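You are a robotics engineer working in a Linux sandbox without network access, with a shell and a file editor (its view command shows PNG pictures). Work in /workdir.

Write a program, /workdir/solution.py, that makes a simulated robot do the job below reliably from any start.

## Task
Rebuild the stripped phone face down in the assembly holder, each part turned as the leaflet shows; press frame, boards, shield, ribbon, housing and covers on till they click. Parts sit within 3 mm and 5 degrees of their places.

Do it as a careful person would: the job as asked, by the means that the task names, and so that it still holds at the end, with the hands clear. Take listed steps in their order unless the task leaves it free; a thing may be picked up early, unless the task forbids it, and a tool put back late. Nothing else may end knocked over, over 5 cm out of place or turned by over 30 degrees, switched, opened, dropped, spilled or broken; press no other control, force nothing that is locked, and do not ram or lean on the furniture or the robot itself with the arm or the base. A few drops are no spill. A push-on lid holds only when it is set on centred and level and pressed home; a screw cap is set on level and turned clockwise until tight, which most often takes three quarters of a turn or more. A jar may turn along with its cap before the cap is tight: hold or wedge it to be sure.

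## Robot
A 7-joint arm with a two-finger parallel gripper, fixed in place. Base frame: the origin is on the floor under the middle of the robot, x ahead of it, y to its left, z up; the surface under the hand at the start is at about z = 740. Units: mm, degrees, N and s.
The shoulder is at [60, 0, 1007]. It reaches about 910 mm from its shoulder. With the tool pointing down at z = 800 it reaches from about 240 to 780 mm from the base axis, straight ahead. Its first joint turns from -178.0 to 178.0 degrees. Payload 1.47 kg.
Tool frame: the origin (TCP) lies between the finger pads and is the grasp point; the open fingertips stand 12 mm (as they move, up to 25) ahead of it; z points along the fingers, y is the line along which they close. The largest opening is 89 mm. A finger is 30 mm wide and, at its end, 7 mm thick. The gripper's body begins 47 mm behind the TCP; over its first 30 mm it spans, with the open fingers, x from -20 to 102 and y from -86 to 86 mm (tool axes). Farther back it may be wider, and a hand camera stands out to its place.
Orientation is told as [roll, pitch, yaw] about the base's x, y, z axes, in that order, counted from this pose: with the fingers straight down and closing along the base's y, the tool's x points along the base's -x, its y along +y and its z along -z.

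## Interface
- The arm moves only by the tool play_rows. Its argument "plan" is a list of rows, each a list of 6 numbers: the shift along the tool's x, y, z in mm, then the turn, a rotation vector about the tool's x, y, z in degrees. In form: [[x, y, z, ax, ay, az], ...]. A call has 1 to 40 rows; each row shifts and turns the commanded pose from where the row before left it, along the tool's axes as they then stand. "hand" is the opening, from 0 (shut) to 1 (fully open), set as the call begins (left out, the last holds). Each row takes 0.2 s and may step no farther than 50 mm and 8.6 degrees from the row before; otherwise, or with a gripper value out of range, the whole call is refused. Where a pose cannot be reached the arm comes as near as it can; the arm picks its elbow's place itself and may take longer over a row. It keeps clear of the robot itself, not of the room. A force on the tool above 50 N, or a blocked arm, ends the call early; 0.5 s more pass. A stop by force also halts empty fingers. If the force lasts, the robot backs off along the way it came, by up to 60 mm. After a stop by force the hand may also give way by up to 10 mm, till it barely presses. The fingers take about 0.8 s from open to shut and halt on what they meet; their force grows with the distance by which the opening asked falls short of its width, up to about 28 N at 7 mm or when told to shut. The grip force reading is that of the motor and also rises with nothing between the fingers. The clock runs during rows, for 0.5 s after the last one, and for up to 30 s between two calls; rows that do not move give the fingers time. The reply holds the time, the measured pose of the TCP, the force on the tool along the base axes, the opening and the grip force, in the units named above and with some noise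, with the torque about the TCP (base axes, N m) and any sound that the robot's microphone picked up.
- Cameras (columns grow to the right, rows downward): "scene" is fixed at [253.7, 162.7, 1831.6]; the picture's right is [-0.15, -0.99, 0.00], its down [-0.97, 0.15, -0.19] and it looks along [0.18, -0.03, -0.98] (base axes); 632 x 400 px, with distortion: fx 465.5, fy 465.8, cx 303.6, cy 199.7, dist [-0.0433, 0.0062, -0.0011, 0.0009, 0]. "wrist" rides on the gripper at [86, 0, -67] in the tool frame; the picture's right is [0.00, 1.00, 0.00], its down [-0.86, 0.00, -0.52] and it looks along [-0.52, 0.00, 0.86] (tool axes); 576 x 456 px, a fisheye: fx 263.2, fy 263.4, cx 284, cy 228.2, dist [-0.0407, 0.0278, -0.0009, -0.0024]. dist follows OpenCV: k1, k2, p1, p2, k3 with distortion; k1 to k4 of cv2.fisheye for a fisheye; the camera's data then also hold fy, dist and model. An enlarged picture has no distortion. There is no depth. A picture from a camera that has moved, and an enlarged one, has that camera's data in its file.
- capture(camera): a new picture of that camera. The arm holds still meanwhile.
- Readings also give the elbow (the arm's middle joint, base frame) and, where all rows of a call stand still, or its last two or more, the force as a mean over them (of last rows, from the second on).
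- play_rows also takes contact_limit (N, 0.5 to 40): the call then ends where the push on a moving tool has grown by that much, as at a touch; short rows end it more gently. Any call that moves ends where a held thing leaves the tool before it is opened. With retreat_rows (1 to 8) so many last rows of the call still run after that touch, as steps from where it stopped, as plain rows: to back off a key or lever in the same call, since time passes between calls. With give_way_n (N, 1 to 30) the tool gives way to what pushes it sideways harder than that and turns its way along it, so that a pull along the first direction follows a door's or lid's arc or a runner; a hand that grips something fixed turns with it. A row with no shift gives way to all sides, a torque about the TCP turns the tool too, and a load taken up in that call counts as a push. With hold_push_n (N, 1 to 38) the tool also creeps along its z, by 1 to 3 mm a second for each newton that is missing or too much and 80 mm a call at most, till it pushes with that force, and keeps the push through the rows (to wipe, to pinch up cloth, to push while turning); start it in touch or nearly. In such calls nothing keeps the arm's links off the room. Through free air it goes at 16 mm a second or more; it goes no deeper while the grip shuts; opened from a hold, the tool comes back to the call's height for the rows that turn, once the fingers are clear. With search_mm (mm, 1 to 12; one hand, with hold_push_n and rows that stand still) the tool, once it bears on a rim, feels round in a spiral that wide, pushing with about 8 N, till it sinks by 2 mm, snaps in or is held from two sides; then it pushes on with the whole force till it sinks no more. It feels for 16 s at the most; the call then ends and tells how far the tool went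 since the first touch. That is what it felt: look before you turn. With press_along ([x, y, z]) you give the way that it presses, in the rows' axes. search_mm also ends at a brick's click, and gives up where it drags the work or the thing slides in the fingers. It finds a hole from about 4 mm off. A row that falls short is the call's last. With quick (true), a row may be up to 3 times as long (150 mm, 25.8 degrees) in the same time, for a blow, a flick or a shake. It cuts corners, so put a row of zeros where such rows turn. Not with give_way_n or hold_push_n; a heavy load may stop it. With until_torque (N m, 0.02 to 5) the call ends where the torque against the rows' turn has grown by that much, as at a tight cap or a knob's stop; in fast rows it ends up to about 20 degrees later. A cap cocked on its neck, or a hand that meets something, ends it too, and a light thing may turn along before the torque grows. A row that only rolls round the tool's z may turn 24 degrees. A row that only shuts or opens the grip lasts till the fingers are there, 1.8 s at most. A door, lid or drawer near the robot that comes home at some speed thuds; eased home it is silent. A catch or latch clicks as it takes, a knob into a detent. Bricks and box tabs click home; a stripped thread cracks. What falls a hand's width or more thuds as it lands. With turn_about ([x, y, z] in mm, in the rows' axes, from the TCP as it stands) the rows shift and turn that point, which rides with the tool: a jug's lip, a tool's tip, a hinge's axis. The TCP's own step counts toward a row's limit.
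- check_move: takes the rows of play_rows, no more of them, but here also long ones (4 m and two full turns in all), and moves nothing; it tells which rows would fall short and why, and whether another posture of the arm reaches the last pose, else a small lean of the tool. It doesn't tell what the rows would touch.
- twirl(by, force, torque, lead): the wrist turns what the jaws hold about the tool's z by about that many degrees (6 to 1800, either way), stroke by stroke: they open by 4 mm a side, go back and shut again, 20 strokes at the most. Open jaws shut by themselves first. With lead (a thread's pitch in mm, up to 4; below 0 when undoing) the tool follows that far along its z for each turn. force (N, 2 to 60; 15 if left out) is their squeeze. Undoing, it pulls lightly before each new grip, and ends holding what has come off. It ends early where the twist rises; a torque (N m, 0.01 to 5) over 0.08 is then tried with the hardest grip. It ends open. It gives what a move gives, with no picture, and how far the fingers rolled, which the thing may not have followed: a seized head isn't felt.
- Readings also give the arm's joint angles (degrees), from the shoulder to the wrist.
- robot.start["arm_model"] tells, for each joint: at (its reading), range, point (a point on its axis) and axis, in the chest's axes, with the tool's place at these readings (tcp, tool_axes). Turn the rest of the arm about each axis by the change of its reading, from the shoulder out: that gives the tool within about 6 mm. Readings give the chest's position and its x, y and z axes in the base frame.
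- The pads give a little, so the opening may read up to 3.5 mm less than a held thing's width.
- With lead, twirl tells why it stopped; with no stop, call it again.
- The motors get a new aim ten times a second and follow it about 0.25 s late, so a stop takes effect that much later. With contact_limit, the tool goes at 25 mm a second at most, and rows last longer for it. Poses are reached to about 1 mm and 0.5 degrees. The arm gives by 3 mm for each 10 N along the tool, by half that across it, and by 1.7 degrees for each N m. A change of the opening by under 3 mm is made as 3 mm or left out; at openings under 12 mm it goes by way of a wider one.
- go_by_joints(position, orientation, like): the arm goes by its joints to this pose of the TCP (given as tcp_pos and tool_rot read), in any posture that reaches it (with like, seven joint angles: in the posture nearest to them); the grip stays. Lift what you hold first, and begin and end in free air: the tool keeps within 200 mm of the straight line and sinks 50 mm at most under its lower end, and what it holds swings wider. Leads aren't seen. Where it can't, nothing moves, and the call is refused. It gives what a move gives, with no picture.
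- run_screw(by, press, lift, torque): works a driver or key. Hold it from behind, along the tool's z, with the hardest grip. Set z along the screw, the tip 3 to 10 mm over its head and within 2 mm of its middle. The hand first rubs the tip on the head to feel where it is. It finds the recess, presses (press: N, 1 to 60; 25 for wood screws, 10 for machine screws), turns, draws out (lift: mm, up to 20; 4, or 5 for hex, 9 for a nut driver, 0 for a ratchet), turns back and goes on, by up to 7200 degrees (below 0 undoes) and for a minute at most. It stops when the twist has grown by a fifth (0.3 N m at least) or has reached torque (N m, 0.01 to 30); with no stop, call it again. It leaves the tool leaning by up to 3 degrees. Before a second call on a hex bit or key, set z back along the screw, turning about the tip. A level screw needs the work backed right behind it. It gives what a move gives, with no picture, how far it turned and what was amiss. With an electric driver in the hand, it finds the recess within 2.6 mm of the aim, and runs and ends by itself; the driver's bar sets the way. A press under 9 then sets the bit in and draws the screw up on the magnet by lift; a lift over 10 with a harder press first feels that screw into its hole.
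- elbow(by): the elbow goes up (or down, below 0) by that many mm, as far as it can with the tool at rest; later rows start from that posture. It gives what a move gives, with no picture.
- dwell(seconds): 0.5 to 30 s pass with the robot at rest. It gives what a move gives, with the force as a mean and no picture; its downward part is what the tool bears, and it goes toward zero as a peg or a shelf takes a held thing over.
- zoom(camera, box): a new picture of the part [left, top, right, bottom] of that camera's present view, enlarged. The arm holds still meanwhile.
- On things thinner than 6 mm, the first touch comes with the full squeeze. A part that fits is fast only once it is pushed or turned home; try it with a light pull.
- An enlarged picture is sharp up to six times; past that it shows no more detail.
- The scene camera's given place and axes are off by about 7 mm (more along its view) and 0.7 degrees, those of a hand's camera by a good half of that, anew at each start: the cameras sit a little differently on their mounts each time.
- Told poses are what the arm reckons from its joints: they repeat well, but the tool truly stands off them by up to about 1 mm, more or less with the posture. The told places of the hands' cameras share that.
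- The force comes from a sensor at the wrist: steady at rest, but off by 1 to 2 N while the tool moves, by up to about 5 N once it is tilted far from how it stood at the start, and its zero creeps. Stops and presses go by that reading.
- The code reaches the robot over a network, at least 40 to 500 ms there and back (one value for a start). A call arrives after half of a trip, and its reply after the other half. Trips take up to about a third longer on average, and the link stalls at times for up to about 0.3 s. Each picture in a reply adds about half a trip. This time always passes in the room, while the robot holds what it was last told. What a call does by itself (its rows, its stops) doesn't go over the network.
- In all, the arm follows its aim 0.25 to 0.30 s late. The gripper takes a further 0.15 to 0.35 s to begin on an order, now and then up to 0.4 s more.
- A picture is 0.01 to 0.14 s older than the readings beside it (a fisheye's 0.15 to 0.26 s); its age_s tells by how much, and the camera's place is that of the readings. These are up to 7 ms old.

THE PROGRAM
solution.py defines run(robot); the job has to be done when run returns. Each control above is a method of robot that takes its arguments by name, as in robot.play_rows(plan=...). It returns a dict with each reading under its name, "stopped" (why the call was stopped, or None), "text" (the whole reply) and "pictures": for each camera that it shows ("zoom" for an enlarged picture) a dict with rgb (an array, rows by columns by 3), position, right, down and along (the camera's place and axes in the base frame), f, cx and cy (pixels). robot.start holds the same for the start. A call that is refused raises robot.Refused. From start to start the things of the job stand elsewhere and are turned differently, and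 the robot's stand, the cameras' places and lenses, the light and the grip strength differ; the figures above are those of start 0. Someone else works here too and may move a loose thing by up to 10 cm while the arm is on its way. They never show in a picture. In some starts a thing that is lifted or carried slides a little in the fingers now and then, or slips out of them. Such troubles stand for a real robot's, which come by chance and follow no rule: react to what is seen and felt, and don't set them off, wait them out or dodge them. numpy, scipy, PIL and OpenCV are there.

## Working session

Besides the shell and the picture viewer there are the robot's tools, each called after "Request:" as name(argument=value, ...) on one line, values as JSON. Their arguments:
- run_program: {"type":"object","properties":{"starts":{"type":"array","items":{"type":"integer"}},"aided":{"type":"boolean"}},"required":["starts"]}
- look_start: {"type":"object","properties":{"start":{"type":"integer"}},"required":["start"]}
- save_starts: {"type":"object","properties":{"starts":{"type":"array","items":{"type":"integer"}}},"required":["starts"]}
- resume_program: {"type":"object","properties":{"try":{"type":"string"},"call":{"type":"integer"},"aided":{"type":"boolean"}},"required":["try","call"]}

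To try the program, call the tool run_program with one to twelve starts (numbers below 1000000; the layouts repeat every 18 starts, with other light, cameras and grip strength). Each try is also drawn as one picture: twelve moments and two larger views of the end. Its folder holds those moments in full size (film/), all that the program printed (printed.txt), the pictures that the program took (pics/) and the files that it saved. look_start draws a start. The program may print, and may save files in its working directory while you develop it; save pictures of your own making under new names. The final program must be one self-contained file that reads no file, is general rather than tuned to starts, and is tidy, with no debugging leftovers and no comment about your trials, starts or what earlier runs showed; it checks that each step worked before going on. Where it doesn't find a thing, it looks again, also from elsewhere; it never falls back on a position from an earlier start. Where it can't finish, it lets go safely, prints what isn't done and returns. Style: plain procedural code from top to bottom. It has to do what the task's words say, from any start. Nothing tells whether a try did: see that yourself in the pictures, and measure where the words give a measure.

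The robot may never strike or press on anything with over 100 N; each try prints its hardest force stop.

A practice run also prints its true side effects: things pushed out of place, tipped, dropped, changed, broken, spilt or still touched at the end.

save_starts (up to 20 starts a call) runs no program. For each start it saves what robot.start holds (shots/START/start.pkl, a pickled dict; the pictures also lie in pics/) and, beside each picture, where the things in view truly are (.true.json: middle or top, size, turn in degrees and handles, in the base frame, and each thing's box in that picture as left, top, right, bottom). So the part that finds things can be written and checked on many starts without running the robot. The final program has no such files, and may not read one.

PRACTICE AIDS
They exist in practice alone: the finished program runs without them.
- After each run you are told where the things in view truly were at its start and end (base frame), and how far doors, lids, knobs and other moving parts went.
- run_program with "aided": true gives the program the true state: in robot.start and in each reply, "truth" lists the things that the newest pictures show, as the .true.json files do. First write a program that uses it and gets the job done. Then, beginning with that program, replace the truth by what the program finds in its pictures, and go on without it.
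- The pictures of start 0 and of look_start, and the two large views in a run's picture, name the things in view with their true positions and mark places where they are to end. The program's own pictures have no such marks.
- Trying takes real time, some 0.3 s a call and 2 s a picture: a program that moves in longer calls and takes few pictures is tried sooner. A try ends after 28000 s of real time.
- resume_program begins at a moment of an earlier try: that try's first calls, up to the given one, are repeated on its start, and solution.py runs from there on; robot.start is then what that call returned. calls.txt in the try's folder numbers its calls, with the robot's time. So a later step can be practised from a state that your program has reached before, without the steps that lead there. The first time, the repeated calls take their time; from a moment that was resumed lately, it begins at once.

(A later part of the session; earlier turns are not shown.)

```bash
cd /workdir; wc -l src/*.py work/t_*.py; cat work/mk.sh; cat src/a_head.py src/a_math.py src/b_parts.py
```

```text
   27 src/a_head.py
   80 src/a_math.py
  102 src/b_parts.py
  138 src/c_geo.py
  250 src/d_vision.py
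  168 src/e_survey.py
  535 src/f_handle.py
   10 src/g_run.py
   17 work/t_dead.py
   33 work/t_deep.py
   13 work/t_first.py
    8 work/t_go.py
   43 work/t_log.py
   36 work/t_pinch.py
   24 work/t_reach.py
    9 work/t_state.py
    9 work/t_stray.py
   18 work/t_survey.py
 1520 total
#!/bin/bash
# usage: mk.sh [tail]   builds work/core.py, and solution.py = core + tail
cd /workdir; cat src/*.py > work/core.py
if [ -n "$1" ]; then cat work/core.py "$@" > solution.py; fi
"""Rebuilds the stripped phone in the assembly holder, part by part, as the leaflet shows.

Poses are 4 x 4 matrices in the base frame (mm, degrees). A part's frame lies in the middle of its
top face, with y toward the phone's top end. The hand's frame lies at the TCP, with x along the
line on which the fingers close, y toward the wrist camera and z up.
"""
from types import SimpleNamespace

import cv2
import numpy as np
from scipy.spatial.transform import Rotation

TABLE = 740.0
SHOULDER = np.array([60.0, 0.0])
TOOL_DOWN = np.diag([-1.0, 1.0, -1.0])
HAND_TO_TOOL = np.array([[0, 1, 0, 0], [1, 0, 0, 0], [0, 0, -1, 0], [0, 0, 0, 1.0]])
FULL_OPENING = 89.0
# How far the fingertips stand ahead of the TCP at each opening.
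LEAD = np.array([(0, 24.6), (5.6, 25.0), (11.9, 25.4), (19.9, 25.55), (30.4, 25.1), (45.5, 23.8),
                 (60.9, 21.5), (72.8, 18.5), (89.2, 12.6)])
PAD_HEIGHT = 8.0
REST_HEIGHT = 5.4
PEDESTAL_HEIGHT = 13.0


class Trouble(Exception):
    """A step can't be finished."""


# ---------------------------------------------------------------- geometry

def pose(x=0.0, y=0.0, z=0.0, yaw=0.0, pitch=0.0, roll=0.0):
    out = np.eye(4)
    out[:3, :3] = Rotation.from_euler("xyz", [pitch, roll, yaw], degrees=True).as_matrix()
    out[:3, 3] = x, y, z
    return out


def nudge(six):
    """The pose of a small shift (mm) and turn (rotation vector, radians)."""
    out = np.eye(4)
    out[:3, :3] = Rotation.from_rotvec(six[3:]).as_matrix()
    out[:3, 3] = six[:3]
    return out


def turn_of(frame):
    return Rotation.from_matrix(frame[:3, :3]).as_rotvec()


def inverse(frame):
    return np.linalg.inv(frame)


def apply(frame, points):
    return np.asarray(points, float) @ frame[:3, :3].T + frame[:3, 3]


def wrap(angle, period=360.0):
    return (angle + period / 2) % period - period / 2


def yaw_of(frame):
    return np.degrees(np.arctan2(frame[1, 0], frame[0, 0]))


def tilt_of(frame):
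    return np.degrees(np.arccos(min(1.0, frame[2, 2])))


def level(frame):
    return pose(*frame[:3, 3], yaw_of(frame))


def at_height(frame, z):
    out = frame.copy()
    out[2, 3] = z
    return out


def raised(frame, by):
    return at_height(frame, frame[2, 3] + by)


def apart(a, b):
    """The level distance between two poses."""
    return float(np.linalg.norm(a[:2, 3] - b[:2, 3]))


def corners(xs, ys, zs):
    return np.array([(x, y, z) for x in xs for y in ys for z in zs], float)


def polar(frame):
    """Bearing and distance from the shoulder, and the hand's twist from camera outward."""
    dx, dy = frame[:2, 3] - SHOULDER
    bearing = np.degrees(np.arctan2(dy, dx))
    return bearing, np.hypot(dx, dy), wrap(yaw_of(frame) + 90 - bearing)


def from_polar(bearing, radius, twist, z):
    x, y = SHOULDER + radius * np.array([np.cos(np.radians(bearing)), np.sin(np.radians(bearing))])
    return pose(x, y, z, bearing + twist - 90)


def lead(opening):
    return float(np.interp(opening, LEAD[:, 0], LEAD[:, 1]))


# ---------------------------------------------------------------- the parts

BLACK, DARK, GREY, SILVER = (28, 29, 31), (58, 60, 64), (102, 106, 112), (200, 203, 204)
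GOLD, ORANGE, TEAL, BLUE = (210, 170, 85), (225, 130, 45), (50, 150, 178), (38, 58, 140)


def box(colour, x, y, width, length, radius=0.0, z=0.0, wall=0.0):
    """A rounded outline at height z, with a wall down from it outside (> 0) or inside (< 0)."""
    return SimpleNamespace(colour=colour, middle=np.array([x, y], float), radius=radius, z=z, wall=wall,
                           half=np.array([width, length]) / 2)


def disc(colour, x, y, diameter, z=0.0):
    return box(colour, x, y, diameter, diameter, diameter / 2, z)


def lens(y, ring, glass, pupil):
    return [disc(GREY, 0, y, ring, 0.1), disc(BLACK, 0, y, glass, 0.15), disc(BLUE, 0, y, pupil, 0.2)]


def part(name, colour, size, radius, period, marks, studs=()):
    """A part's looks from above, which repeat each time it turns by period degrees, and its pins."""
    body = box(colour, 0, 0, size[0], size[1], radius, 0.0, size[2])
    return SimpleNamespace(name=name, size=np.array(size, float), outlines=[body] + marks, period=period,
                           studs=list(studs))


HOLDER = part("assembly holder", DARK, (110, 184, 10), 6, 360, [
    box((230, 190, 40), 0, 85.4, 92, 9, 0, 0.1), box((90, 108, 126), 0, 0, 52, 130, 4, PAD_HEIGHT)], [
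    box(DARK, 65.5, 0, 22, 23), box(DARK, -65.5, 0, 22, 23)] + [
    disc(GREY, x * side, y * end, 8, 22.5) for x, y in ((36.3, 27), (14, 74.3)) for side in (-1, 1) for end in (-1, 1)])
SCREEN = part("screen", DARK, (66, 142, 1.6), 8, 360, [
    box(GOLD, 0, -3, 60, 126, 3, 0.2), box(DARK, 0, -56, 30, 24, 1, 0.2), box(GOLD, 0, -56, 14, 6, 0, 0.3),
    disc(BLUE, -2, 64, 6, 0.2)])
POCKETS = [(-22, 59, 14.8, 14.8), (-22, 41, 11.8, 11.8), (-2, 62, 8.8, 8.8), (18, 62, 16.8, 8.8),
           (-20.5, -61.5, 17.8, 11.8), (-6, -60.5, 7.8, 14.8)]
FRAME = part("frame", DARK, (66, 142, 4.3), 8, 360, [
    box(SILVER, 0, 0, 63, 139, 6.5, 0, -1), box(SILVER, 0, -9, 56.8, 66.8, 0.5, -1, -2),
    box(SILVER, 9, 40.5, 42.7, 27.7, 1.2, -1), box(SILVER, 15, -57.5, 30.7, 21.7, 1.2, -1),
    disc(DARK, -24, -49.2, 9.75, -1)] + [box(DARK, *pocket, 0.5, -1) for pocket in POCKETS], [
    disc(GOLD, x, y, 3, 1.3) for x, y in ((-8, 50), (26, 50), (4, -51), (26, -64))])
LARGE_BOARD = part("large board", TEAL, (42, 27, 1.2), 1, 360, [
    disc(GOLD, -17, 9.5, 4.6), disc(GOLD, 17, 9.5, 4.6), box(DARK, -4, -2, 14, 11, 0, 1.0, 1.0),
    box(DARK, 11.5, 2, 7, 6, 0, 0.75), box(SILVER, 13, -9.5, 9, 4, 0, 0.55)])
SMALL_BOARD = part("small board", TEAL, (30, 21, 1.2), 1, 360, [
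    disc(GOLD, -11, 6.5, 4.6), disc(GOLD, 11, -6.5, 4.6), box(SILVER, 7, 7.5, 9, 4, 0, 0.55),
    box(SILVER, -4.4, -7, 8.4, 6.8, 0, 2.7)])
GOLD_CAMERA = part("gold camera", GOLD, (11, 11, 5.6), 0.5, 90, lens(0, 7.7, 5.8, 2.6))
LARGE_CAMERA = part("large camera", DARK, (14, 14, 5.8), 0.5, 90, lens(0, 11.2, 8.56, 3.75))
EAR_SPEAKER = part("ear speaker", (170, 50, 47), (16, 8, 4.6), 0.5, 180, [box(DARK, 0, 0, 11, 3, 1.5, 0.2)])
SELFIE_CAMERA = part("selfie camera", BLUE, (8, 8, 5), 0.5, 90, [box(GOLD, 0, 0, 4.5, 4.5, 0, 0.2)])
JACK = part("headphone jack", (205, 175, 40), (7, 14, 5.3), 0.5, 180, [
    box((130, 95, 30), x, y, 1.65, 1.65, 0, 0.1) for x in (-2.42, 2.42) for y in (-4, 0, 4)])
LOUDSPEAKER = part("loudspeaker", DARK, (17, 11, 5), 0.5, 180, [
    box(SILVER, 0, 0, 13.1, 7.6, 2.2, 0.2), box(DARK, 0, 0, 9, 4, 1.7, 0.2)])
MOTOR = part("vibration motor", SILVER, (9, 9, 4.4), 4.5, 1, [disc((60, 165, 90), 0, 0, 6, 0.2)])
BATTERY = part("battery", SILVER, (56, 66, 4.9), 1.5, 360, [
    box(DARK, 0, 28, 55, 9, 1, 0.1), box(ORANGE, -16, 29.2, 12, 6.5, 0, 0.2)])
SHIELD = part("shield", SILVER, (19, 16, 2.9), 1, 180, [
    disc(DARK, x, y, 0.85) for x in (-6, 0, 6) for y in (-4.5, 4.5)])
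RIBBON = part("ribbon", SILVER, (10, 87, 1.2), 1.2, 180, [box(ORANGE, 0, 0, 10, 75)])
HOUSING = part("housing", DARK, (66, 142, 1.2), 8, 360, [
    box(None, -22, 50, 15, 33, 2.5), box(None, 0, -9.5, 60, 70, 2.5), box(DARK, 12, 48, 26.8, 22.8, 2, 0.1),
    box(DARK, 12, 48, 20.3, 16.3, 1, 0.1), box(GREY, 0, -58, 40, 9, 2, 0.1)])
BACK_PLATE = part("back plate", (97, 131, 162), (66, 142, 1), 8, 360, [box(None, -22, 50, 15, 33, 2.4, 0, -1)])
LENS_COVER = part("lens cover", BLACK, (19, 37, 2.2), 4, 180, lens(9, 11.24, 8.56, 3.75) + lens(-9, 11.24, 8.56, 3.75))


def area(thing):
    return thing.size[0] * thing.size[1]


def stage(thing, on, x, y, top, press=()):
    """A part's place: by what it is aligned, and where its top lies over the holder's pad.

    press lists the spots at which it is pushed home. The fingertips reach depth below its top.
    """
    return SimpleNamespace(part=thing, on=on, seat=pose(x, y, top), press=press, depth=8.0 if on is HOLDER else 6.5)


DECK = 5.2
STAGES = [
    stage(SCREEN, HOLDER, 0, 0, 1.6),
    stage(FRAME, HOLDER, 0, 0, DECK + 1, [(0, 0)]),
    stage(LARGE_BOARD, FRAME, 9, 40.5, DECK + 1.2, [(-2, 0)]),
    stage(SMALL_BOARD, FRAME, 15, -57.5, DECK + 1.2, [(-4.4, 3.5)]),
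    stage(GOLD_CAMERA, FRAME, -22, 41, DECK + 3.8),
    stage(LARGE_CAMERA, FRAME, -22, 59, DECK + 3.8),
    stage(EAR_SPEAKER, FRAME, 18, 62, DECK + 2.9),
    stage(SELFIE_CAMERA, FRAME, -2, 62, DECK + 3.4),
    stage(MOTOR, FRAME, -24, -49.2, DECK + 2.9),
    stage(LOUDSPEAKER, FRAME, -20.5, -61.5, DECK + 3.2),
    stage(JACK, FRAME, -6, -60.5, DECK + 3.4),
    stage(BATTERY, FRAME, 0, -9, DECK + 2.9),
    stage(SHIELD, FRAME, 5, 38.5, DECK + 4.1, [(0, 0)]),
    stage(RIBBON, FRAME, 22, -9.5, DECK + 3.8, [(1.5, 0), (1.5, 36), (1.5, -36)]),
    stage(HOUSING, HOLDER, 0, 0, DECK + 6.1, [(0, 42), (0, -50)]),
    stage(BACK_PLATE, HOLDER, 0, 0, DECK + 7.4, [(0, 0)]),
    stage(LENS_COVER, BACK_PLATE, -22, 50, DECK + 9.7, [(0, 0)]),
]
```

```bash
cd /workdir; cat src/c_geo.py src/d_vision.py
```

```text
# ---------------------------------------------------------------- the arm

def note(job, reply):
    """Keeps the readings of a reply."""
    tool = np.eye(4)
    tool[:3, :3] = pose(0, 0, 0, *np.array(reply["tool_rot"])[[2, 0, 1]])[:3, :3] @ TOOL_DOWN
    tool[:3, 3] = reply["tcp_pos"] + job.bias
    job.hand = tool @ HAND_TO_TOOL
    job.opening = reply["opening"]
    job.reply = reply
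    return reply


def path(start, end, step, turn):
    """Poses from start to end, round the shoulder and never through the wrist's end stop."""
    def numbers(frame):
        return np.r_[polar(frame), frame[2, 3], turn_of(inverse(level(frame)) @ frame)]

    a, b = numbers(start), numbers(end)
    d = b - a
    length = np.linalg.norm([np.radians(d[0]) * max(a[1], b[1]), d[1], d[3]])
    angle = abs(d[0] + d[2]) + np.degrees(np.linalg.norm(d[4:]))
    count = int(np.ceil(max(length / step, angle / turn, 1e-3)))
    pace = np.ones(count) if count < 3 else np.r_[0.3, 0.7, np.ones(count - 1), 0.7, 0.3]
    stages = [a + d * share for share in np.cumsum(pace) / pace.sum()]
    return [from_polar(*s[:4]) @ nudge(np.r_[0, 0, 0, s[4:]]) for s in stages]


def rows_for(start, poses):
    """The rows that lead through the poses, in the tenths that the arm takes, and where each ends."""
    rows, ends = [], [start]
    for target in poses:
        step = HAND_TO_TOOL @ inverse(ends[-1]) @ target @ HAND_TO_TOOL
        shift, turn = step[:3, 3].round(1), np.degrees(turn_of(step)).round(1)
        rows.append(np.r_[shift, turn].tolist())
        ends.append(ends[-1] @ HAND_TO_TOOL @ nudge(np.r_[shift, np.radians(turn)]) @ HAND_TO_TOOL)
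    return rows, ends


def stopping_point(job, ends):
    """Where along the rows the commanded pose was left by a stop."""
    points = [a @ nudge(share * np.r_[(inverse(a) @ b)[:3, 3], turn_of(inverse(a) @ b)])
              for a, b in zip(ends, ends[1:]) for share in np.linspace(0, 1, 11)]
    nearest = min(points, key=lambda point: np.linalg.norm(point[:3] - job.hand[:3]))
    return nearest if "row's line" in job.reply["stopped"] else job.hand.copy()


def move(job, *targets, step=45.0, turn=8.0, rest=1, opening=None, **options):
    """Takes the hand through the targets. Returns False where it was stopped or fell short."""
    poses, last = [], job.aim
    for target in targets:
        poses += ([last] if poses else []) + path(last, target, step, turn)
        last = target
    poses += [last] * rest
    if opening is not None:
        options["hand"] = float(np.clip(opening / FULL_OPENING, 0, 1))
    for first in range(0, len(poses), 40):
        rows, ends = rows_for(job.aim, poses[first:first + 40])
        if note(job, job.robot.play_rows(plan=rows, **options))["stopped"]:
            job.aim = stopping_point(job, ends)
            return False
        job.aim = ends[-1]
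    if np.linalg.norm(job.hand[:3, 3] - job.aim[:3, 3]) > 15:
        job.aim = job.hand.copy()
        return False
    return True


def touch(job, target, force=2.0, step=1.5):
    """Creeps toward the target till the hand meets something. Returns the height there, or None."""
    move(job, target, step=step, rest=0, contact_limit=force)
    return job.hand[2, 3] if job.reply["stopped"] else None


def take_posture(job, target):
    """Goes by the joints to the posture with the elbow up and the wrist midway in its range."""
    tool = target @ HAND_TO_TOOL
    angles = Rotation.from_matrix(tool[:3, :3] @ TOOL_DOWN).as_euler("xyz", degrees=True)
    bearing, _, twist = polar(target)
    note(job, job.robot.go_by_joints(position=(tool[:3, 3] - job.bias).tolist(), orientation=angles.tolist(),
                                     like=[float(bearing), 10, 0, 100, 0, 60, float(-twist)]))
    job.aim = job.hand.copy()


# ---------------------------------------------------------------- pictures

def camera_of(picture):
    out = np.eye(4)
    axes = np.stack([picture["right"], picture["down"], picture["along"]], 1)
    out[:3, :3] = Rotation.from_matrix(axes).as_matrix()
    out[:3, 3] = picture["position"]
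    return out


def camera_pose(job, view):
    return view.told @ job.mount


def project(job, view, points):
    local = apply(inverse(camera_pose(job, view)), points)
    return view.centre + view.f * local[..., :2] / np.maximum(local[..., 2:], 1.0)


def look(job, points):
    """An enlarged wrist picture that holds these points, or None where they are out of view."""
    fisheye = job.fisheye
    local = apply(inverse(job.hand @ job.nominal @ job.mount), points)
    off_axis = np.maximum(np.linalg.norm(local[:, :2], axis=1), 1e-6)
    angle = np.arctan2(off_axis, local[:, 2])
    bent = angle * np.polyval(np.r_[fisheye["dist"][::-1], 1], angle ** 2)
    pixels = [fisheye["cx"], fisheye["cy"]] + fisheye["f"] * local[:, :2] * (bent / off_axis)[:, None]
    limit = np.array(fisheye["rgb"].shape[1::-1]) - 1
    low, high = np.clip(pixels.min(0), 0, limit), np.clip(pixels.max(0), 0, limit)
    if (high - low).min() < 4:
        return None
    half = np.maximum((high - low) / 2, [48, 36])
    middle = np.clip((high + low) / 2, half, limit - half)
    window = [int(round(v)) for v in np.r_[middle - half, middle + half]]
    picture = job.robot.zoom(camera="wrist", box=window)["pictures"]["zoom"]
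    view = SimpleNamespace(rgb=picture["rgb"], told=camera_of(picture), f=picture["f"],
                           centre=np.array([picture["cx"], picture["cy"]]), reading=job.hand.copy(),
                           opening=job.opening)
    view.hand = view.told @ inverse(job.nominal)
    blot_hand(job, view)
    return view


def match_readings(job, views):
    """Finds the camera's told place on the hand, and the offset of the hand's readings from it."""
    slopes = np.vstack([np.c_[view.reading[:3, :2], np.eye(3)] for view in views])
    gaps = np.concatenate([view.hand[:3, 3] - view.reading[:3, 3] for view in views])
    shift, bias = np.split(np.linalg.lstsq(slopes, gaps, rcond=None)[0], [2])
    job.nominal[:2, 3] += shift
    job.bias += bias
    job.aim[:3, 3] += bias
    job.hand[:3, 3] += bias


def blot(job, view, frame, xs, ys, zs):
    """Marks what a block hides in the picture."""
    pixels = np.clip(project(job, view, apply(frame, corners(xs, ys, zs))), -2e4, 2e4)
    cv2.fillConvexPoly(view.free, cv2.convexHull(pixels.astype(np.int32)), 0)


def blot_hand(job, view):
    view.free = np.ones(view.rgb.shape[:2], np.uint8)
    half, hand = view.opening / 2, view.hand @ pose(job.midline, 0, -lead(view.opening))
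    for side in (-1, 1):
        blot(job, view, hand, side * np.array([half - 0.6, half + 8.5]), (-16, 14), (0, 42))
        blot(job, view, hand, side * np.array([half + 5, half + 16]), (-12, 12), (16, 42))
    view.free[max(0, int(view.centre[1] + view.f * np.tan(np.radians(26)))):] = 0


# ---------------------------------------------------------------- finding a part roughly

def trace(outline, step):
    """Points along a rounded outline, and the outward normals there."""
    radius, inner = outline.radius, outline.half - outline.radius
    points, normals = [], []
    for quarter in range(4):
        normal = np.array([np.cos(quarter * np.pi / 2), np.sin(quarter * np.pi / 2)]).round()
        along = np.array([-normal[1], normal[0]])
        half = max(abs(along) @ inner - 0.2, 0)
        count = int(np.ceil(2 * half / step))
        for share in (np.arange(count) + 0.5) / max(count, 1):
            points.append(normal * (abs(normal) @ inner + radius) + along * half * (2 * share - 1))
            normals.append(normal)
        count = int(np.ceil(np.pi / 2 * radius / step)) if radius > 0.7 or not inner.any() else 0
        for angle in (quarter + (np.arange(count) + 0.5) / max(count, 1)) * np.pi / 2:
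            normals.append(np.array([np.cos(angle), np.sin(angle)]))
            points.append(inner * (normal + along) + radius * normals[-1])
    return np.array(points) + outline.middle, np.array(normals)


def edge_model(outlines, step):
    """Rows of point, normal, the side from which it shows (0 for any) and the outline's number."""
    rows = []
    for number, outline in enumerate(outlines):
        points, normals = trace(outline, step)
        feet = [(outline.z - abs(outline.wall), np.sign(outline.wall))] if outline.wall else []
        for z, side in [(outline.z, 0)] + feet:
            fill = np.ones((len(points), 1))
            rows.append(np.hstack([points, z * fill, normals, 0 * fill, side * fill, number * fill]))
    return np.vstack(rows)


def depth_inside(outline, points):
    """How far the points lie inside an outline (below 0 outside it)."""
    beyond = np.abs(points[..., :2] - outline.middle) - outline.half + outline.radius
    return outline.radius - np.linalg.norm(np.maximum(beyond, 0), axis=-1) - np.minimum(beyond.max(-1), 0)


def colour_model(thing, blur):
    """Points spread over a part's top, and the colours that they should show."""
    across = [np.linspace(-half + blur, half - blur, 23) for half in thing.size[:2] / 2]
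    points = corners(*across, [0])
    colours, solid = np.zeros((len(points), 3)), depth_inside(thing.outlines[0], points) > 0.9 * blur
    for outline in thing.outlines:
        depth = depth_inside(outline, points)
        if outline.colour is None:
            solid &= depth < -blur
        else:
            cover = np.clip(0.5 + depth / blur / 2, 0, 1)[:, None]
            colours = colours * (1 - cover) + cover * outline.colour
            points[depth > 0, 2] = outline.z
    return points[solid], colours[solid]


def likeness(seen, wanted):
    """How alike two lists of colours are (1 at the most), whatever the exposure."""
    def features(colours):
        red, green, blue = (colours / (colours.mean() + 25)).T
        shade = (red + green + blue) / 3
        return np.r_[shade - shade.mean(), red - green, blue - green]

    a, b, noise = features(seen.astype(float)), features(wanted), len(seen) * 0.13 ** 2
    return (a @ b + noise) / np.sqrt((a @ a + noise) * (b @ b + noise))


def facing(model, eye):
    """Which of the model's points show from an eye, given in the model's frame."""
    toward = eye - model[:, :3]
    slope = (toward * model[:, 3:6]).sum(1) / toward[:, 2]
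    return (model[:, 6] == 0) | (slope * model[:, 6] > 0.3)


def plan_view(job, views, plane, half, scale, sharp=False):
    """The plane seen from above: its colours, and a field of the directions of its edges."""
    size = (2 * np.ceil(np.array(half) * scale)).astype(int) + 1
    to_plane = np.array([[1, 0, -(size[0] // 2)], [0, 1, -(size[1] // 2)], [0, 0, scale]])
    colours = np.zeros((size[1], size[0], 3), np.uint8)
    field = np.zeros((size[1], size[0], 2), np.float32)
    best = np.zeros((size[1], size[0]), np.float32)
    for view in views:
        local = inverse(camera_pose(job, view)) @ plane
        pinhole = np.array([[view.f, 0, view.centre[0]], [0, view.f, view.centre[1]], [0, 0, 1]])
        warp = pinhole @ local[:3, [0, 1, 3]] @ to_plane
        flags = cv2.INTER_LINEAR | cv2.WARP_INVERSE_MAP
        blur = max(0.3, 0.4 * view.f / max(local[2, 3], 50) / scale)
        rgb = cv2.warpPerspective(cv2.GaussianBlur(view.rgb, (0, 0), blur), warp, tuple(size), flags=flags,
                                  borderMode=cv2.BORDER_REPLICATE)
        inside = cv2.distanceTransform(np.pad(view.free, 1), cv2.DIST_L1, 3)[1:-1, 1:-1]
        inside = cv2.warpPerspective(inside, warp, tuple(size), flags=flags)
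        shade = cv2.GaussianBlur(np.log(rgb.astype(np.float32) + 40), (0, 0), 0.7)
        gx, gy = cv2.Sobel(shade, -1, 1, 0, scale=0.125), cv2.Sobel(shade, -1, 0, 1, scale=0.125)
        xx, yy, xy = (gx * gx).sum(2), (gy * gy).sum(2), (gx * gy).sum(2)
        strongest = (cv2.dilate(xx + yy, np.ones((3, 3))) if sharp else xx + yy) + 0.03 ** 2
        better = inside > best
        field[better] = (np.dstack([xx - yy, 2 * xy]) / strongest[..., None])[better]
        colours[better], best[better] = rgb[better], inside[better]
    return colours, field, best > 0


def search(job, views, thing, plane, reach, swing, scale, count=1):
    """The best matches (score, pose) of a part within reach (mm) and swing (degrees) of a pose."""
    radius = np.linalg.norm(thing.size[:2]) / 2
    margin = int(np.ceil((radius + 5) * scale))
    near, sharp = np.max(reach) < 60, np.max(reach) < 2
    colours, field, seen = plan_view(job, views, plane, np.ones(2) * reach + margin / scale, scale, sharp)
    eye = apply(inverse(plane), camera_pose(job, views[0])[:3, 3])

    def cells_of(points):
        flat = points[:, :2] + (points[:, :2] - eye[:2]) * points[:, 2:] / (eye[2] - points[:, 2:])
        return np.round(flat * scale).astype(int)

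    model = edge_model([o for o in thing.outlines if o.half.min() * scale > 1.4 and (near or o.z < 4)], 0.7 / scale)
    swing = min(swing, thing.period / 2)
    steps = int(np.ceil(2 * swing / np.degrees((1.0 if sharp else 1.8) / (radius * scale))))
    best, best_yaw = np.float32(-1), 0.0
    for yaw in ((np.arange(steps) + 0.5) / steps * 2 - 1) * swing:
        turned = pose(yaw=yaw)
        shown = model[facing(model, apply(inverse(turned), eye)) & (near | (model[:, 6] == 0))]
        cells = np.clip(cells_of(apply(turned, shown[:, :3])) + margin, 0, 2 * margin)
        nx, ny, _ = apply(turned, shown[:, 3:6]).T
        number = shown[:, 7].astype(int)
        weights = np.bincount(number)[number] ** -0.3
        template = np.zeros((2 * margin + 1, 2 * margin + 1, 2), np.float32)
        np.add.at(template, (cells[:, 1], cells[:, 0]),
                  np.c_[nx * nx - ny * ny, 2 * nx * ny] * (weights / weights.sum())[:, None])
        score = cv2.matchTemplate(field, template, cv2.TM_CCORR)
        best, best_yaw = np.maximum(best, score), np.where(score > best, yaw, best_yaw)
    peaks = np.argwhere(best >= cv2.dilate(best, np.ones((3 if near else margin // 6 * 2 + 3,) * 2)))
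    spots, wanted = colour_model(thing, max(0.5, 1.1 / scale))
    found = []
    for row, column in peaks[np.argsort(-best[tuple(peaks.T)])[:300]]:
        x, y = (np.array([column, row]) - np.array(best.shape[::-1]) // 2) / scale
        local = pose(x, y, 0, best_yaw[row, column])
        limit = np.array(seen.shape[::-1]) - 1
        cells = tuple(np.clip(cells_of(apply(local, spots)) + limit // 2, 0, limit).T[::-1])
        shown = seen[cells]
        if shown.mean() > 0.15:
            score = best[row, column] / max(shown.mean(), 0.7) * likeness(colours[cells][shown], wanted[shown])
            found.append((score, plane @ local))
    return sorted(found, key=lambda match: -match[0])[:count]


def spot(job, view, thing, guess, reach, swing):
    """The best match (score, pose) near a guess, to a fraction of a millimetre."""
    radius = np.linalg.norm(thing.size[:2]) / 2
    stages = [(1.8, max(1.0, 60 / radius), min(5.0, 240 / radius))]
    if reach > 2:
        stages.insert(0, (reach, swing, min(3.0, 70 / radius)))
    score = 0.0
    for reach, swing, scale in stages:
        matches = search(job, [view], thing, guess, reach, swing, scale)
        if not matches:
            return 0.0, guess
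        score, guess = max(score, matches[0][0]), matches[0][1]
    return score, guess


# ---------------------------------------------------------------- measuring a part closely

def find_edges(job, view, model, frame, reach):
    """Looks across each edge of the model for the picture's edge, within reach (mm).

    Returns the model rows that should show, whether each was found, and for each the pixel where
    it lies, the direction across it, and the pixels to a millimetre in that direction.
    """
    model = model[facing(model, apply(inverse(frame), camera_pose(job, view)[:3, 3]))]
    pixels = project(job, view, apply(frame, model[:, :3]))
    cells = np.round(pixels).astype(int)
    inside = ((cells > 3) & (cells < np.array(view.free.shape[::-1]) - 4)).all(1)
    inside[inside] = view.free[cells[inside, 1], cells[inside, 0]] > 0
    model, pixels = model[inside], pixels[inside]
    if not len(model):
        return model, np.zeros(0, bool), pixels, pixels, np.zeros(0)
    along = project(job, view, apply(frame, model[:, :3] + 0.1 * np.cross([0, 0, 1], model[:, 3:6]))) - pixels
    along /= np.linalg.norm(along, axis=1)[:, None]
    across = np.c_[along[:, 1], -along[:, 0]]
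    outward = project(job, view, apply(frame, model[:, :3] + 0.1 * model[:, 3:6])) - pixels
    scale = np.abs((outward * across).sum(1)) / 0.1
    span = int(np.ceil(2 * reach * np.median(scale))) + 8
    offsets = np.arange(-span, span + 1) / 2
    spots = (pixels[:, None, None] + across[:, None, None] * offsets[:, None, None]
             + along[:, None, None] * np.array([-2.0, -1, 0, 1, 2])[:, None])
    spots = spots.reshape(len(model), -1, 2).astype(np.float32)
    profile = cv2.remap(view.rgb.astype(np.float32), spots[..., 0], spots[..., 1], cv2.INTER_LINEAR,
                        borderMode=cv2.BORDER_REPLICATE).reshape(len(model), -1, 5, 3).mean(2)
    rise = np.linalg.norm(profile[:, 6:] + profile[:, 5:-1] + profile[:, 4:-2]
                          - profile[:, 2:-4] - profile[:, 1:-5] - profile[:, :-6], axis=2) / 3
    before, middle, after, offsets = rise[:, :-2], rise[:, 1:-1], rise[:, 2:], offsets[4:-4]
    width = np.maximum(reach * scale, 1.2)[:, None]
    least = np.clip(0.12 * profile.mean((1, 2)), 2.5, 8)[:, None]
    merit = (np.sqrt(middle) * (middle >= np.maximum(before, after)) * (middle > least)
             * np.exp(-(offsets / width) ** 2) * (np.abs(offsets) < 1.2 * width))
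    pick = np.arange(len(model)), merit.argmax(1)
    curve = np.minimum(before[pick] - 2 * middle[pick] + after[pick], -1e-6)
    offset = offsets[pick[1]] + np.clip(0.25 * (before[pick] - after[pick]) / curve, -0.5, 0.5)
    return model, merit[pick] > 0, pixels + across * offset[:, None], across, scale


def misfit(job, view, frame, edges):
    """How far the found edges lie from the model (mm), and how that varies with part and camera."""
    model, found, pixels, across, scale = (item[edges[1]] for item in edges)
    to_camera = inverse(camera_pose(job, view)) @ frame
    local = apply(to_camera, model[:, :3])
    rays = local[:, :2] / local[:, 2:]
    error = ((pixels - view.centre - view.f * rays) * across).sum(1) / scale
    slope = np.c_[across, -(across * rays).sum(1)] * (view.f / local[:, 2] / scale)[:, None]
    own = slope @ to_camera[:3, :3]
    return error, np.c_[own, np.cross(model[:, :3], own)], -np.c_[slope, np.cross(local, slope)]


def refine(job, views, outlines, guess, spread, reach=0.8):
    """Fits a pose to the pictures. spread tells how far off the guess may be, along and about its axes.

    Returns the pose and the share of the model's edges that the pictures bear out.
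    """
    model = edge_model(outlines, np.clip(sum(o.half.sum() for o in outlines) / 150, 0.25, 1.2))
    prior = np.r_[spread[:3], np.radians(spread[3:])] ** -2.0
    frame, share = guess, 0.0
    for width in np.geomspace(reach, 0.3, 5):
        edges = [find_edges(job, view, model, frame, width) for view in views]
        for _ in range(4):
            fits = [misfit(job, view, frame, found) for view, found in zip(views, edges)]
            error, slopes = np.concatenate([fit[0] for fit in fits]), np.vstack([fit[1] for fit in fits])
            if len(error) < 12:
                return guess, 0.0
            weights = 1 / (1 + (error / (0.4 * width)) ** 2) * min(1, 60 / len(error)) / (0.2 * width) ** 2
            drift = inverse(guess) @ frame
            pull = prior * np.r_[drift[:3, 3], turn_of(drift)]
            step = np.linalg.solve(slopes.T * weights @ slopes + np.diag(prior), slopes.T @ (weights * error) - pull)
            frame = frame @ nudge(step)
        share = (np.abs(error - slopes @ step) < 0.25).sum() / sum(len(found[0]) for found in edges)
    return frame, share
```

```bash
cd /workdir; cat src/e_survey.py src/g_run.py work/t_log.py work/t_first.py work/t_go.py work/resume.py
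```

```text
# ---------------------------------------------------------------- the lie of the land

def overview(job, bearing):
    """Looks at a sector of the table from high up."""
    move(job, at_height(level(job.aim), max(job.aim[2, 3], TABLE + 150)),
         from_polar(bearing, 480, 0, TABLE + 330) @ pose(pitch=13), rest=2, opening=FULL_OPENING)
    ground = from_polar(bearing, 0, 0, TABLE + 15)
    tiles = [((-240, 5), (500, 770)), ((-5, 240), (500, 770)), ((-170, 5), (230, 510)), ((-5, 170), (230, 510))]
    views = [look(job, apply(ground, corners(xs, ys, [0]))) for xs, ys in tiles]
    job.sectors[bearing] = [view for view in views if view]


def candidates(job, thing, z, count=4):
    """Where a part may lie, by the overviews, the likeliest first."""
    scale = np.clip(44 / np.linalg.norm(thing.size[:2]), 0.46, 1.6)
    found = []
    for bearing, views in job.sectors.items():
        found += search(job, views, thing, from_polar(bearing, 510, 0, z), (250, 280), 180, scale, count)
    kept = []
    for score, frame in sorted(found, key=lambda match: -match[0]):
        if apart(frame, job.holder) < 520 and polar(frame)[1] > 200 and all(apart(frame, other) > 15 for _, other in kept):
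            kept.append((score, frame))
    return kept[:count]


def find_holder(job):
    """Sweeps the table till the holder shows, and then covers the rests on both its sides."""
    best = (0.0, None)
    for bearing in (0, 32, 64, -32, 96, -64):
        overview(job, bearing)
        plane = from_polar(bearing, 510, 0, TABLE + 10)
        best = max([best] + search(job, job.sectors[bearing], HOLDER, plane, (250, 280), 180, 0.4),
                   key=lambda match: match[0])
        if best[0] > 0.5:
            break
    if best[0] < 0.3:
        raise Trouble("the assembly holder wasn't found")
    job.holder = best[1]
    for bearing in (32, 64, 96, 0, -32, -64):
        if bearing not in job.sectors and abs(bearing - polar(job.holder)[0]) < 60:
            overview(job, bearing)


def table_map(job, plane, half, scale):
    """Where in a plane the overviews show the bare green table, and where they show anything."""
    views = [view for sector in job.sectors.values() for view in sector]
    colours, _, seen = plan_view(job, views, plane, (half, half), scale)
    red, green, blue = np.moveaxis(colours.astype(float), 2, 0)
    return seen & (green > 1.2 * red) & (green > 0.98 * blue), seen


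def find_leaflet(job):
    """Finds the foot of the leaflet, which leans back behind the holder, and blots out its drawings."""
    half, scale = 600, 0.25
    plane = at_height(level(job.holder), TABLE)
    bare, seen = table_map(job, plane, half, scale)
    paper = np.where(bare, -1, seen).astype(np.float32)
    y, x = np.mgrid[-45:46:4, -242:243:4]
    template = np.where((np.abs(x) < 210) & (y > 0), 1.0, -1.0 * (y < 12) * (y > -25)).astype(np.float32)
    middle, best = half * scale, (-np.inf, None)
    for yaw in np.arange(-50, 50.1, 1.5):
        turned = cv2.warpAffine(paper, cv2.getRotationMatrix2D((middle, middle), yaw, 1), paper.shape[::-1])
        score = cv2.filter2D(turned, -1, template, borderType=cv2.BORDER_CONSTANT) / np.abs(template).sum()
        score[:int(middle + 95 * scale)] = -1
        _, top, _, (column, row) = cv2.minMaxLoc(score)
        if top > best[0]:
            best = top, pose(yaw=yaw) @ pose((column - middle) / scale, (row - middle) / scale)
    job.leaflet = plane @ best[1] @ pose(pitch=60) if best[0] > 0.5 else None
    return best[0]


def hide_leaflet(job):
    if job.leaflet is not None:
        for view in [view for sector in job.sectors.values() for view in sector]:
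            blot(job, view, job.leaflet, (-215, 215), (8, 305), [0])


def clear_of_leaflet(job, hand):
    if job.leaflet is None:
        return True
    body = np.vstack([corners((-35, 35), (104,), (45, 110)), corners((-88, 88), (-25, 25), (45, 110)),
                      corners((-55, 55), (-15, 15), [-25])])
    x, y, z = apply(inverse(job.leaflet) @ hand, body).T
    return not ((np.abs(x) < 235) & (y < 325) & (z < 12)).any()


def calibrate(job):
    """Finds how the wrist camera truly sits on the hand, from views of the holder all round."""
    facing_out = yaw_of(job.holder) - polar(job.holder)[0] + 90
    views, frames = [], []
    for x, y, z, twist in ((0, -70, 170, 0), (45, -45, 125, 0), (20, -20, 140, -80), (-45, -45, 125, 0),
                           (-20, -20, 140, 80)):
        hand = level(job.holder) @ pose(x, y, z, twist - wrap(facing_out))
        if not clear_of_leaflet(job, hand):
            hand = raised(hand, 60)
        move(job, hand, rest=4)
        view = look(job, apply(job.holder, corners((-62, 62), (-100, 100), [0])))
        tries = [spot(job, view, HOLDER, raised(job.holder, dz), 20, 6) for dz in ((0,) if views else (-9, -3, 3, 9))]
        frame = max(tries, key=lambda match: match[0])[1]
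        frame, _ = refine(job, [view], HOLDER.outlines, frame, (5, 5, 8, 1.5, 1.5, 3), 3.0)
        frame, share = refine(job, [view], HOLDER.outlines, frame, (5, 5, 8, 1.5, 1.5, 3))
        if share > 0.45:
            views.append(view)
            frames.append(frame)
            job.holder = frame
    if len(views) < 3:
        raise Trouble("the holder couldn't be measured")
    match_readings(job, views)
    job.log("bias", job.bias, job.nominal, [(v.told @ inverse(job.nominal))[:3, 3] - v.reading[:3, 3] - job.bias for v in views])
    model = edge_model(HOLDER.outlines, 1.2)
    edges = [find_edges(job, view, model, frame, 0.4) for view, frame in zip(views, frames)]
    for width in (3, 3, 1, 1, 0.3, 0.3, 0.2, 0.2):
        fits = [misfit(job, view, job.holder, found) for view, found in zip(views, edges)]
        error, slopes = np.concatenate([f[0] for f in fits]), np.vstack([np.c_[f[1], f[2]] for f in fits])
        weights = 1 / (1 + (error / width) ** 2)
        error, weights = np.r_[error, TABLE + HOLDER.size[2] - job.holder[2, 3]], np.r_[weights, 100]
        slopes = np.vstack([slopes, np.eye(12)[2]])
        step = np.linalg.solve(slopes.T * weights @ slopes + 1e-2 * np.eye(12), slopes.T @ (weights * error))
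        job.holder, job.mount = job.holder @ nudge(step[:6]), job.mount @ nudge(step[6:])
    job.log("calib", np.median(np.abs(error)), job.mount, job.holder, views=views, frame=job.holder, thing=HOLDER)


def feel_height(job):
    """Touches the holder's pad, and so ties the heights that the camera sees to the fingertips."""
    pad = raised(level(job.holder), PAD_HEIGHT)
    above = pad @ pose(z=lead(12))
    move(job, raised(above, 40), opening=12)
    move(job, raised(above, 8), rest=3)
    if touch(job, raised(above, -30)) is None:
        raise Trouble("the holder's pad wasn't felt")
    offset = job.hand[2, 3] - lead(job.opening) - pad[2, 3]
    job.holder = raised(job.holder, offset)
    job.mount = inverse(job.nominal) @ pose(z=offset) @ job.nominal @ job.mount
    job.phone = raised(job.holder, PAD_HEIGHT)
    move(job, raised(above, 45))
    return offset


def covers(thing, frame, point, margin=0.0):
    """Whether a part that lies at this pose comes within margin of the point, seen from above."""
    return depth_inside(thing.outlines[0], apply(inverse(level(frame)), point)) > -margin


def list_guesses(job):
    """Lists where the loose parts may lie. A match that may be a detail of a larger thing counts less."""
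    larger = [(HOLDER, job.holder)]
    for thing in sorted((stage.part for stage in STAGES if stage not in job.placed), key=area, reverse=True):
        matches = [(score * (0.6 if any(covers(*other, frame[:3, 3]) for other in larger) else 1.0), frame)
                   for score, frame in candidates(job, thing, TABLE + PEDESTAL_HEIGHT + thing.size[2], 6)]
        matches.sort(key=lambda match: -match[0])
        job.scores[thing.name] = matches[0][0] if matches else 0.0
        job.guesses[thing.name] = [frame for score, frame in matches[:4] if score > max(0.15, 0.35 * matches[0][0])]
        larger += [(thing, frame) for frame in job.guesses[thing.name][:1]]
        job.log("guesses", thing.name, [(round(float(s), 2), *f[:2, 3].round().tolist(), round(yaw_of(f))) for s, f in matches[:4]])


def survey(job):
    take_posture(job, from_polar(0, 480, 0, TABLE + 330))
    find_holder(job)
    find_leaflet(job)
    calibrate(job)
    job.log("felt", feel_height(job), job.mount, job.holder)
    job.log("leaflet", find_leaflet(job), job.leaflet)
    hide_leaflet(job)
    job.bearings = sorted(job.sectors)
    list_guesses(job)


# ---------------------------------------------------------------- the job

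def begin(robot):
    job = SimpleNamespace(robot=robot, fisheye=robot.start["pictures"]["wrist"], mount=np.eye(4), sectors={},
                          guesses={}, scores={}, pedestals=[], failed_grips=[], grip=None, placed=[], leaflet=None, midline=0.0, bias=np.zeros(3), log=LOG)
    note(job, robot.start)
    job.nominal = inverse(job.hand) @ camera_of(job.fisheye)
    return job


import pickle, os, traceback, copy
np.set_printoptions(precision=2, suppress=True, linewidth=200)
_L = dict(job=None, n=0, calls=0, lines=[])
def _fmt(a):
    if isinstance(a, np.ndarray) and a.shape == (4, 4):
        r = np.degrees(turn_of(inverse(level(a)) @ a))
        return '(%.2f %.2f %.2f | %.2f | %.1f %.1f)' % (*a[:3, 3], yaw_of(a), r[0], r[1])
    if isinstance(a, (float, np.floating)): return '%.2f' % a
    return str(a)
def LOG(*a, views=None, frame=None, thing=None):
    job = _L['job']; tag = ''
    if views is not None:
        _L['n'] += 1; tag = ' #%d' % _L['n']
        pickle.dump(dict(views=[vars(v) for v in views], frame=frame, thing=thing.name, mount=job.mount, what=a[0]), open('v%03d.pkl' % _L['n'], 'wb'))
    with open('log.txt', 'a') as f: f.write('%4d %5.0f ' % (_L['calls'], job.reply['t']) + ' '.join(_fmt(x) for x in a) + tag + '\n')
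class Spy:
    def __init__(s, r): s.r = r; s.start = r.start; s.Refused = r.Refused
    def __getattr__(s, n):
        def f(**k):
            out = getattr(s.r, n)(**k); _L['calls'] += 1
            if out.get('truth'): _L['truth'] = out['truth']
            if 'tcp_pos' in out:
                job = _L['job']
                with open('moves.pkl', 'ab') as fh: pickle.dump((_L['calls'], n, k, getattr(job, 'aim', None), {a: b for a, b in out.items() if a not in ('pictures', 'truth')}), fh)
                extra = [l for l in out['text'].split('\n') if ':' not in l or l.split(':')[0] not in ('t', 'tcp_pos', 'tool_rot', 'ft_force', 'wrist_torque', 'opening', 'finger_force', 'joint angles', 'elbow', 'chest position', 'chest axes', "joints allow a turn about the tool's z of")]
                extra = [l for l in extra if l and 'changed by as much as was asked' not in l and 'mean' not in l and 'stops so far' not in l and 'heard: snap' != l]
                if extra: LOG('TEXT', extra)
            return out
        return f
def snapshot(job, name):
    d = {k: v for k, v in vars(job).items() if k not in ('robot', 'log', 'reply')}
    d['placed'] = [s.part.name for s in d['placed']]
    if name != 'survey': d['sectors'] = {b: [] for b in d['sectors']}
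    pickle.dump(d, open('job_%s.pkl' % name.replace(' ', '_'), 'wb'))
    LOG('SNAP', name)
_NAMES = {'screen': 'copper backed screen', 'frame': 'pocketed middle frame', 'large board': 'large teal circuit board', 'small board': 'small teal port board', 'gold camera': 'gold camera module', 'large camera': 'large camera module', 'ear speaker': 'red ear speaker', 'selfie camera': 'blue selfie camera', 'vibration motor': 'round vibration motor', 'loudspeaker': 'black loudspeaker', 'headphone jack': 'yellow headphone jack', 'battery': 'white pouch battery', 'shield': 'silver shield can', 'ribbon': 'orange ribbon link', 'housing': 'black inner housing', 'back plate': 'steel blue back plate', 'lens cover': 'twin lens cover'}
def TRUTH(job, stage):
    for t in _L.get('truth') or []:
        if t['name'] == _NAMES[stage.part.name]:
            return 'TRUE tilt %s z %s yaw %.1f' % (t['tilt'], t['foot_top_z'], wrap(t['yaw'] - yaw_of(job.phone), stage.part.period))
    return ''
def run(robot):
    job = _L['job'] = begin(Spy(robot))
    try:
        survey(job); snapshot(job, 'survey')
        clear_strays(job); snapshot(job, 'strays')
    except Exception:
        LOG('FAIL', traceback.format_exc()[-400:].replace('\n', ' '))
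    for stage in STAGES:
        try:
            install(job, stage); snapshot(job, stage.part.name)
        except Exception:
            LOG('FAIL', traceback.format_exc()[-300:].replace('\n', ' '))
            if stage.part in (SCREEN, FRAME, BACK_PLATE): break
def run(robot):
    job = restore(robot)
    try:
        for stage in STAGES:
            if stage not in job.placed:
                install(job, stage); snapshot(job, stage.part.name)
    except Exception:
        LOG(traceback.format_exc()[-600:])
"""usage: resume.py RUN NAME  -> writes work/t_state.py with the job state embedded"""
import sys,pickle,base64,zlib
sys.path.insert(0,'/workdir/work')
run,name=sys.argv[1:3]
d=pickle.load(open(f'/workdir/runs/{run}/job_{name}.pkl','rb'))
d['sectors']={b:[] for b in d['sectors']}
import numpy as np
d.setdefault('midline',0.0);d['fisheye']=dict(d['fisheye']);d['fisheye']['rgb']=np.zeros_like(d['fisheye']['rgb'])
open('/workdir/work/t_state.py','w').write('\nimport base64,zlib\n_STATE=pickle.loads(zlib.decompress(base64.b64decode(%r)))\n'%base64.b64encode(zlib.compress(pickle.dumps(d))).decode()+'''
def restore(robot):
    job = _L['job'] = SimpleNamespace(robot=Spy(robot), log=LOG, **_STATE)
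    job.placed = [s for s in STAGES if s.part.name in job.placed]
    note(job, robot.start)
    return job
''')
for l in open(f'/workdir/runs/{run}/log.txt'):
    if 'SNAP '+name.replace('_',' ') in l: print(l)
```

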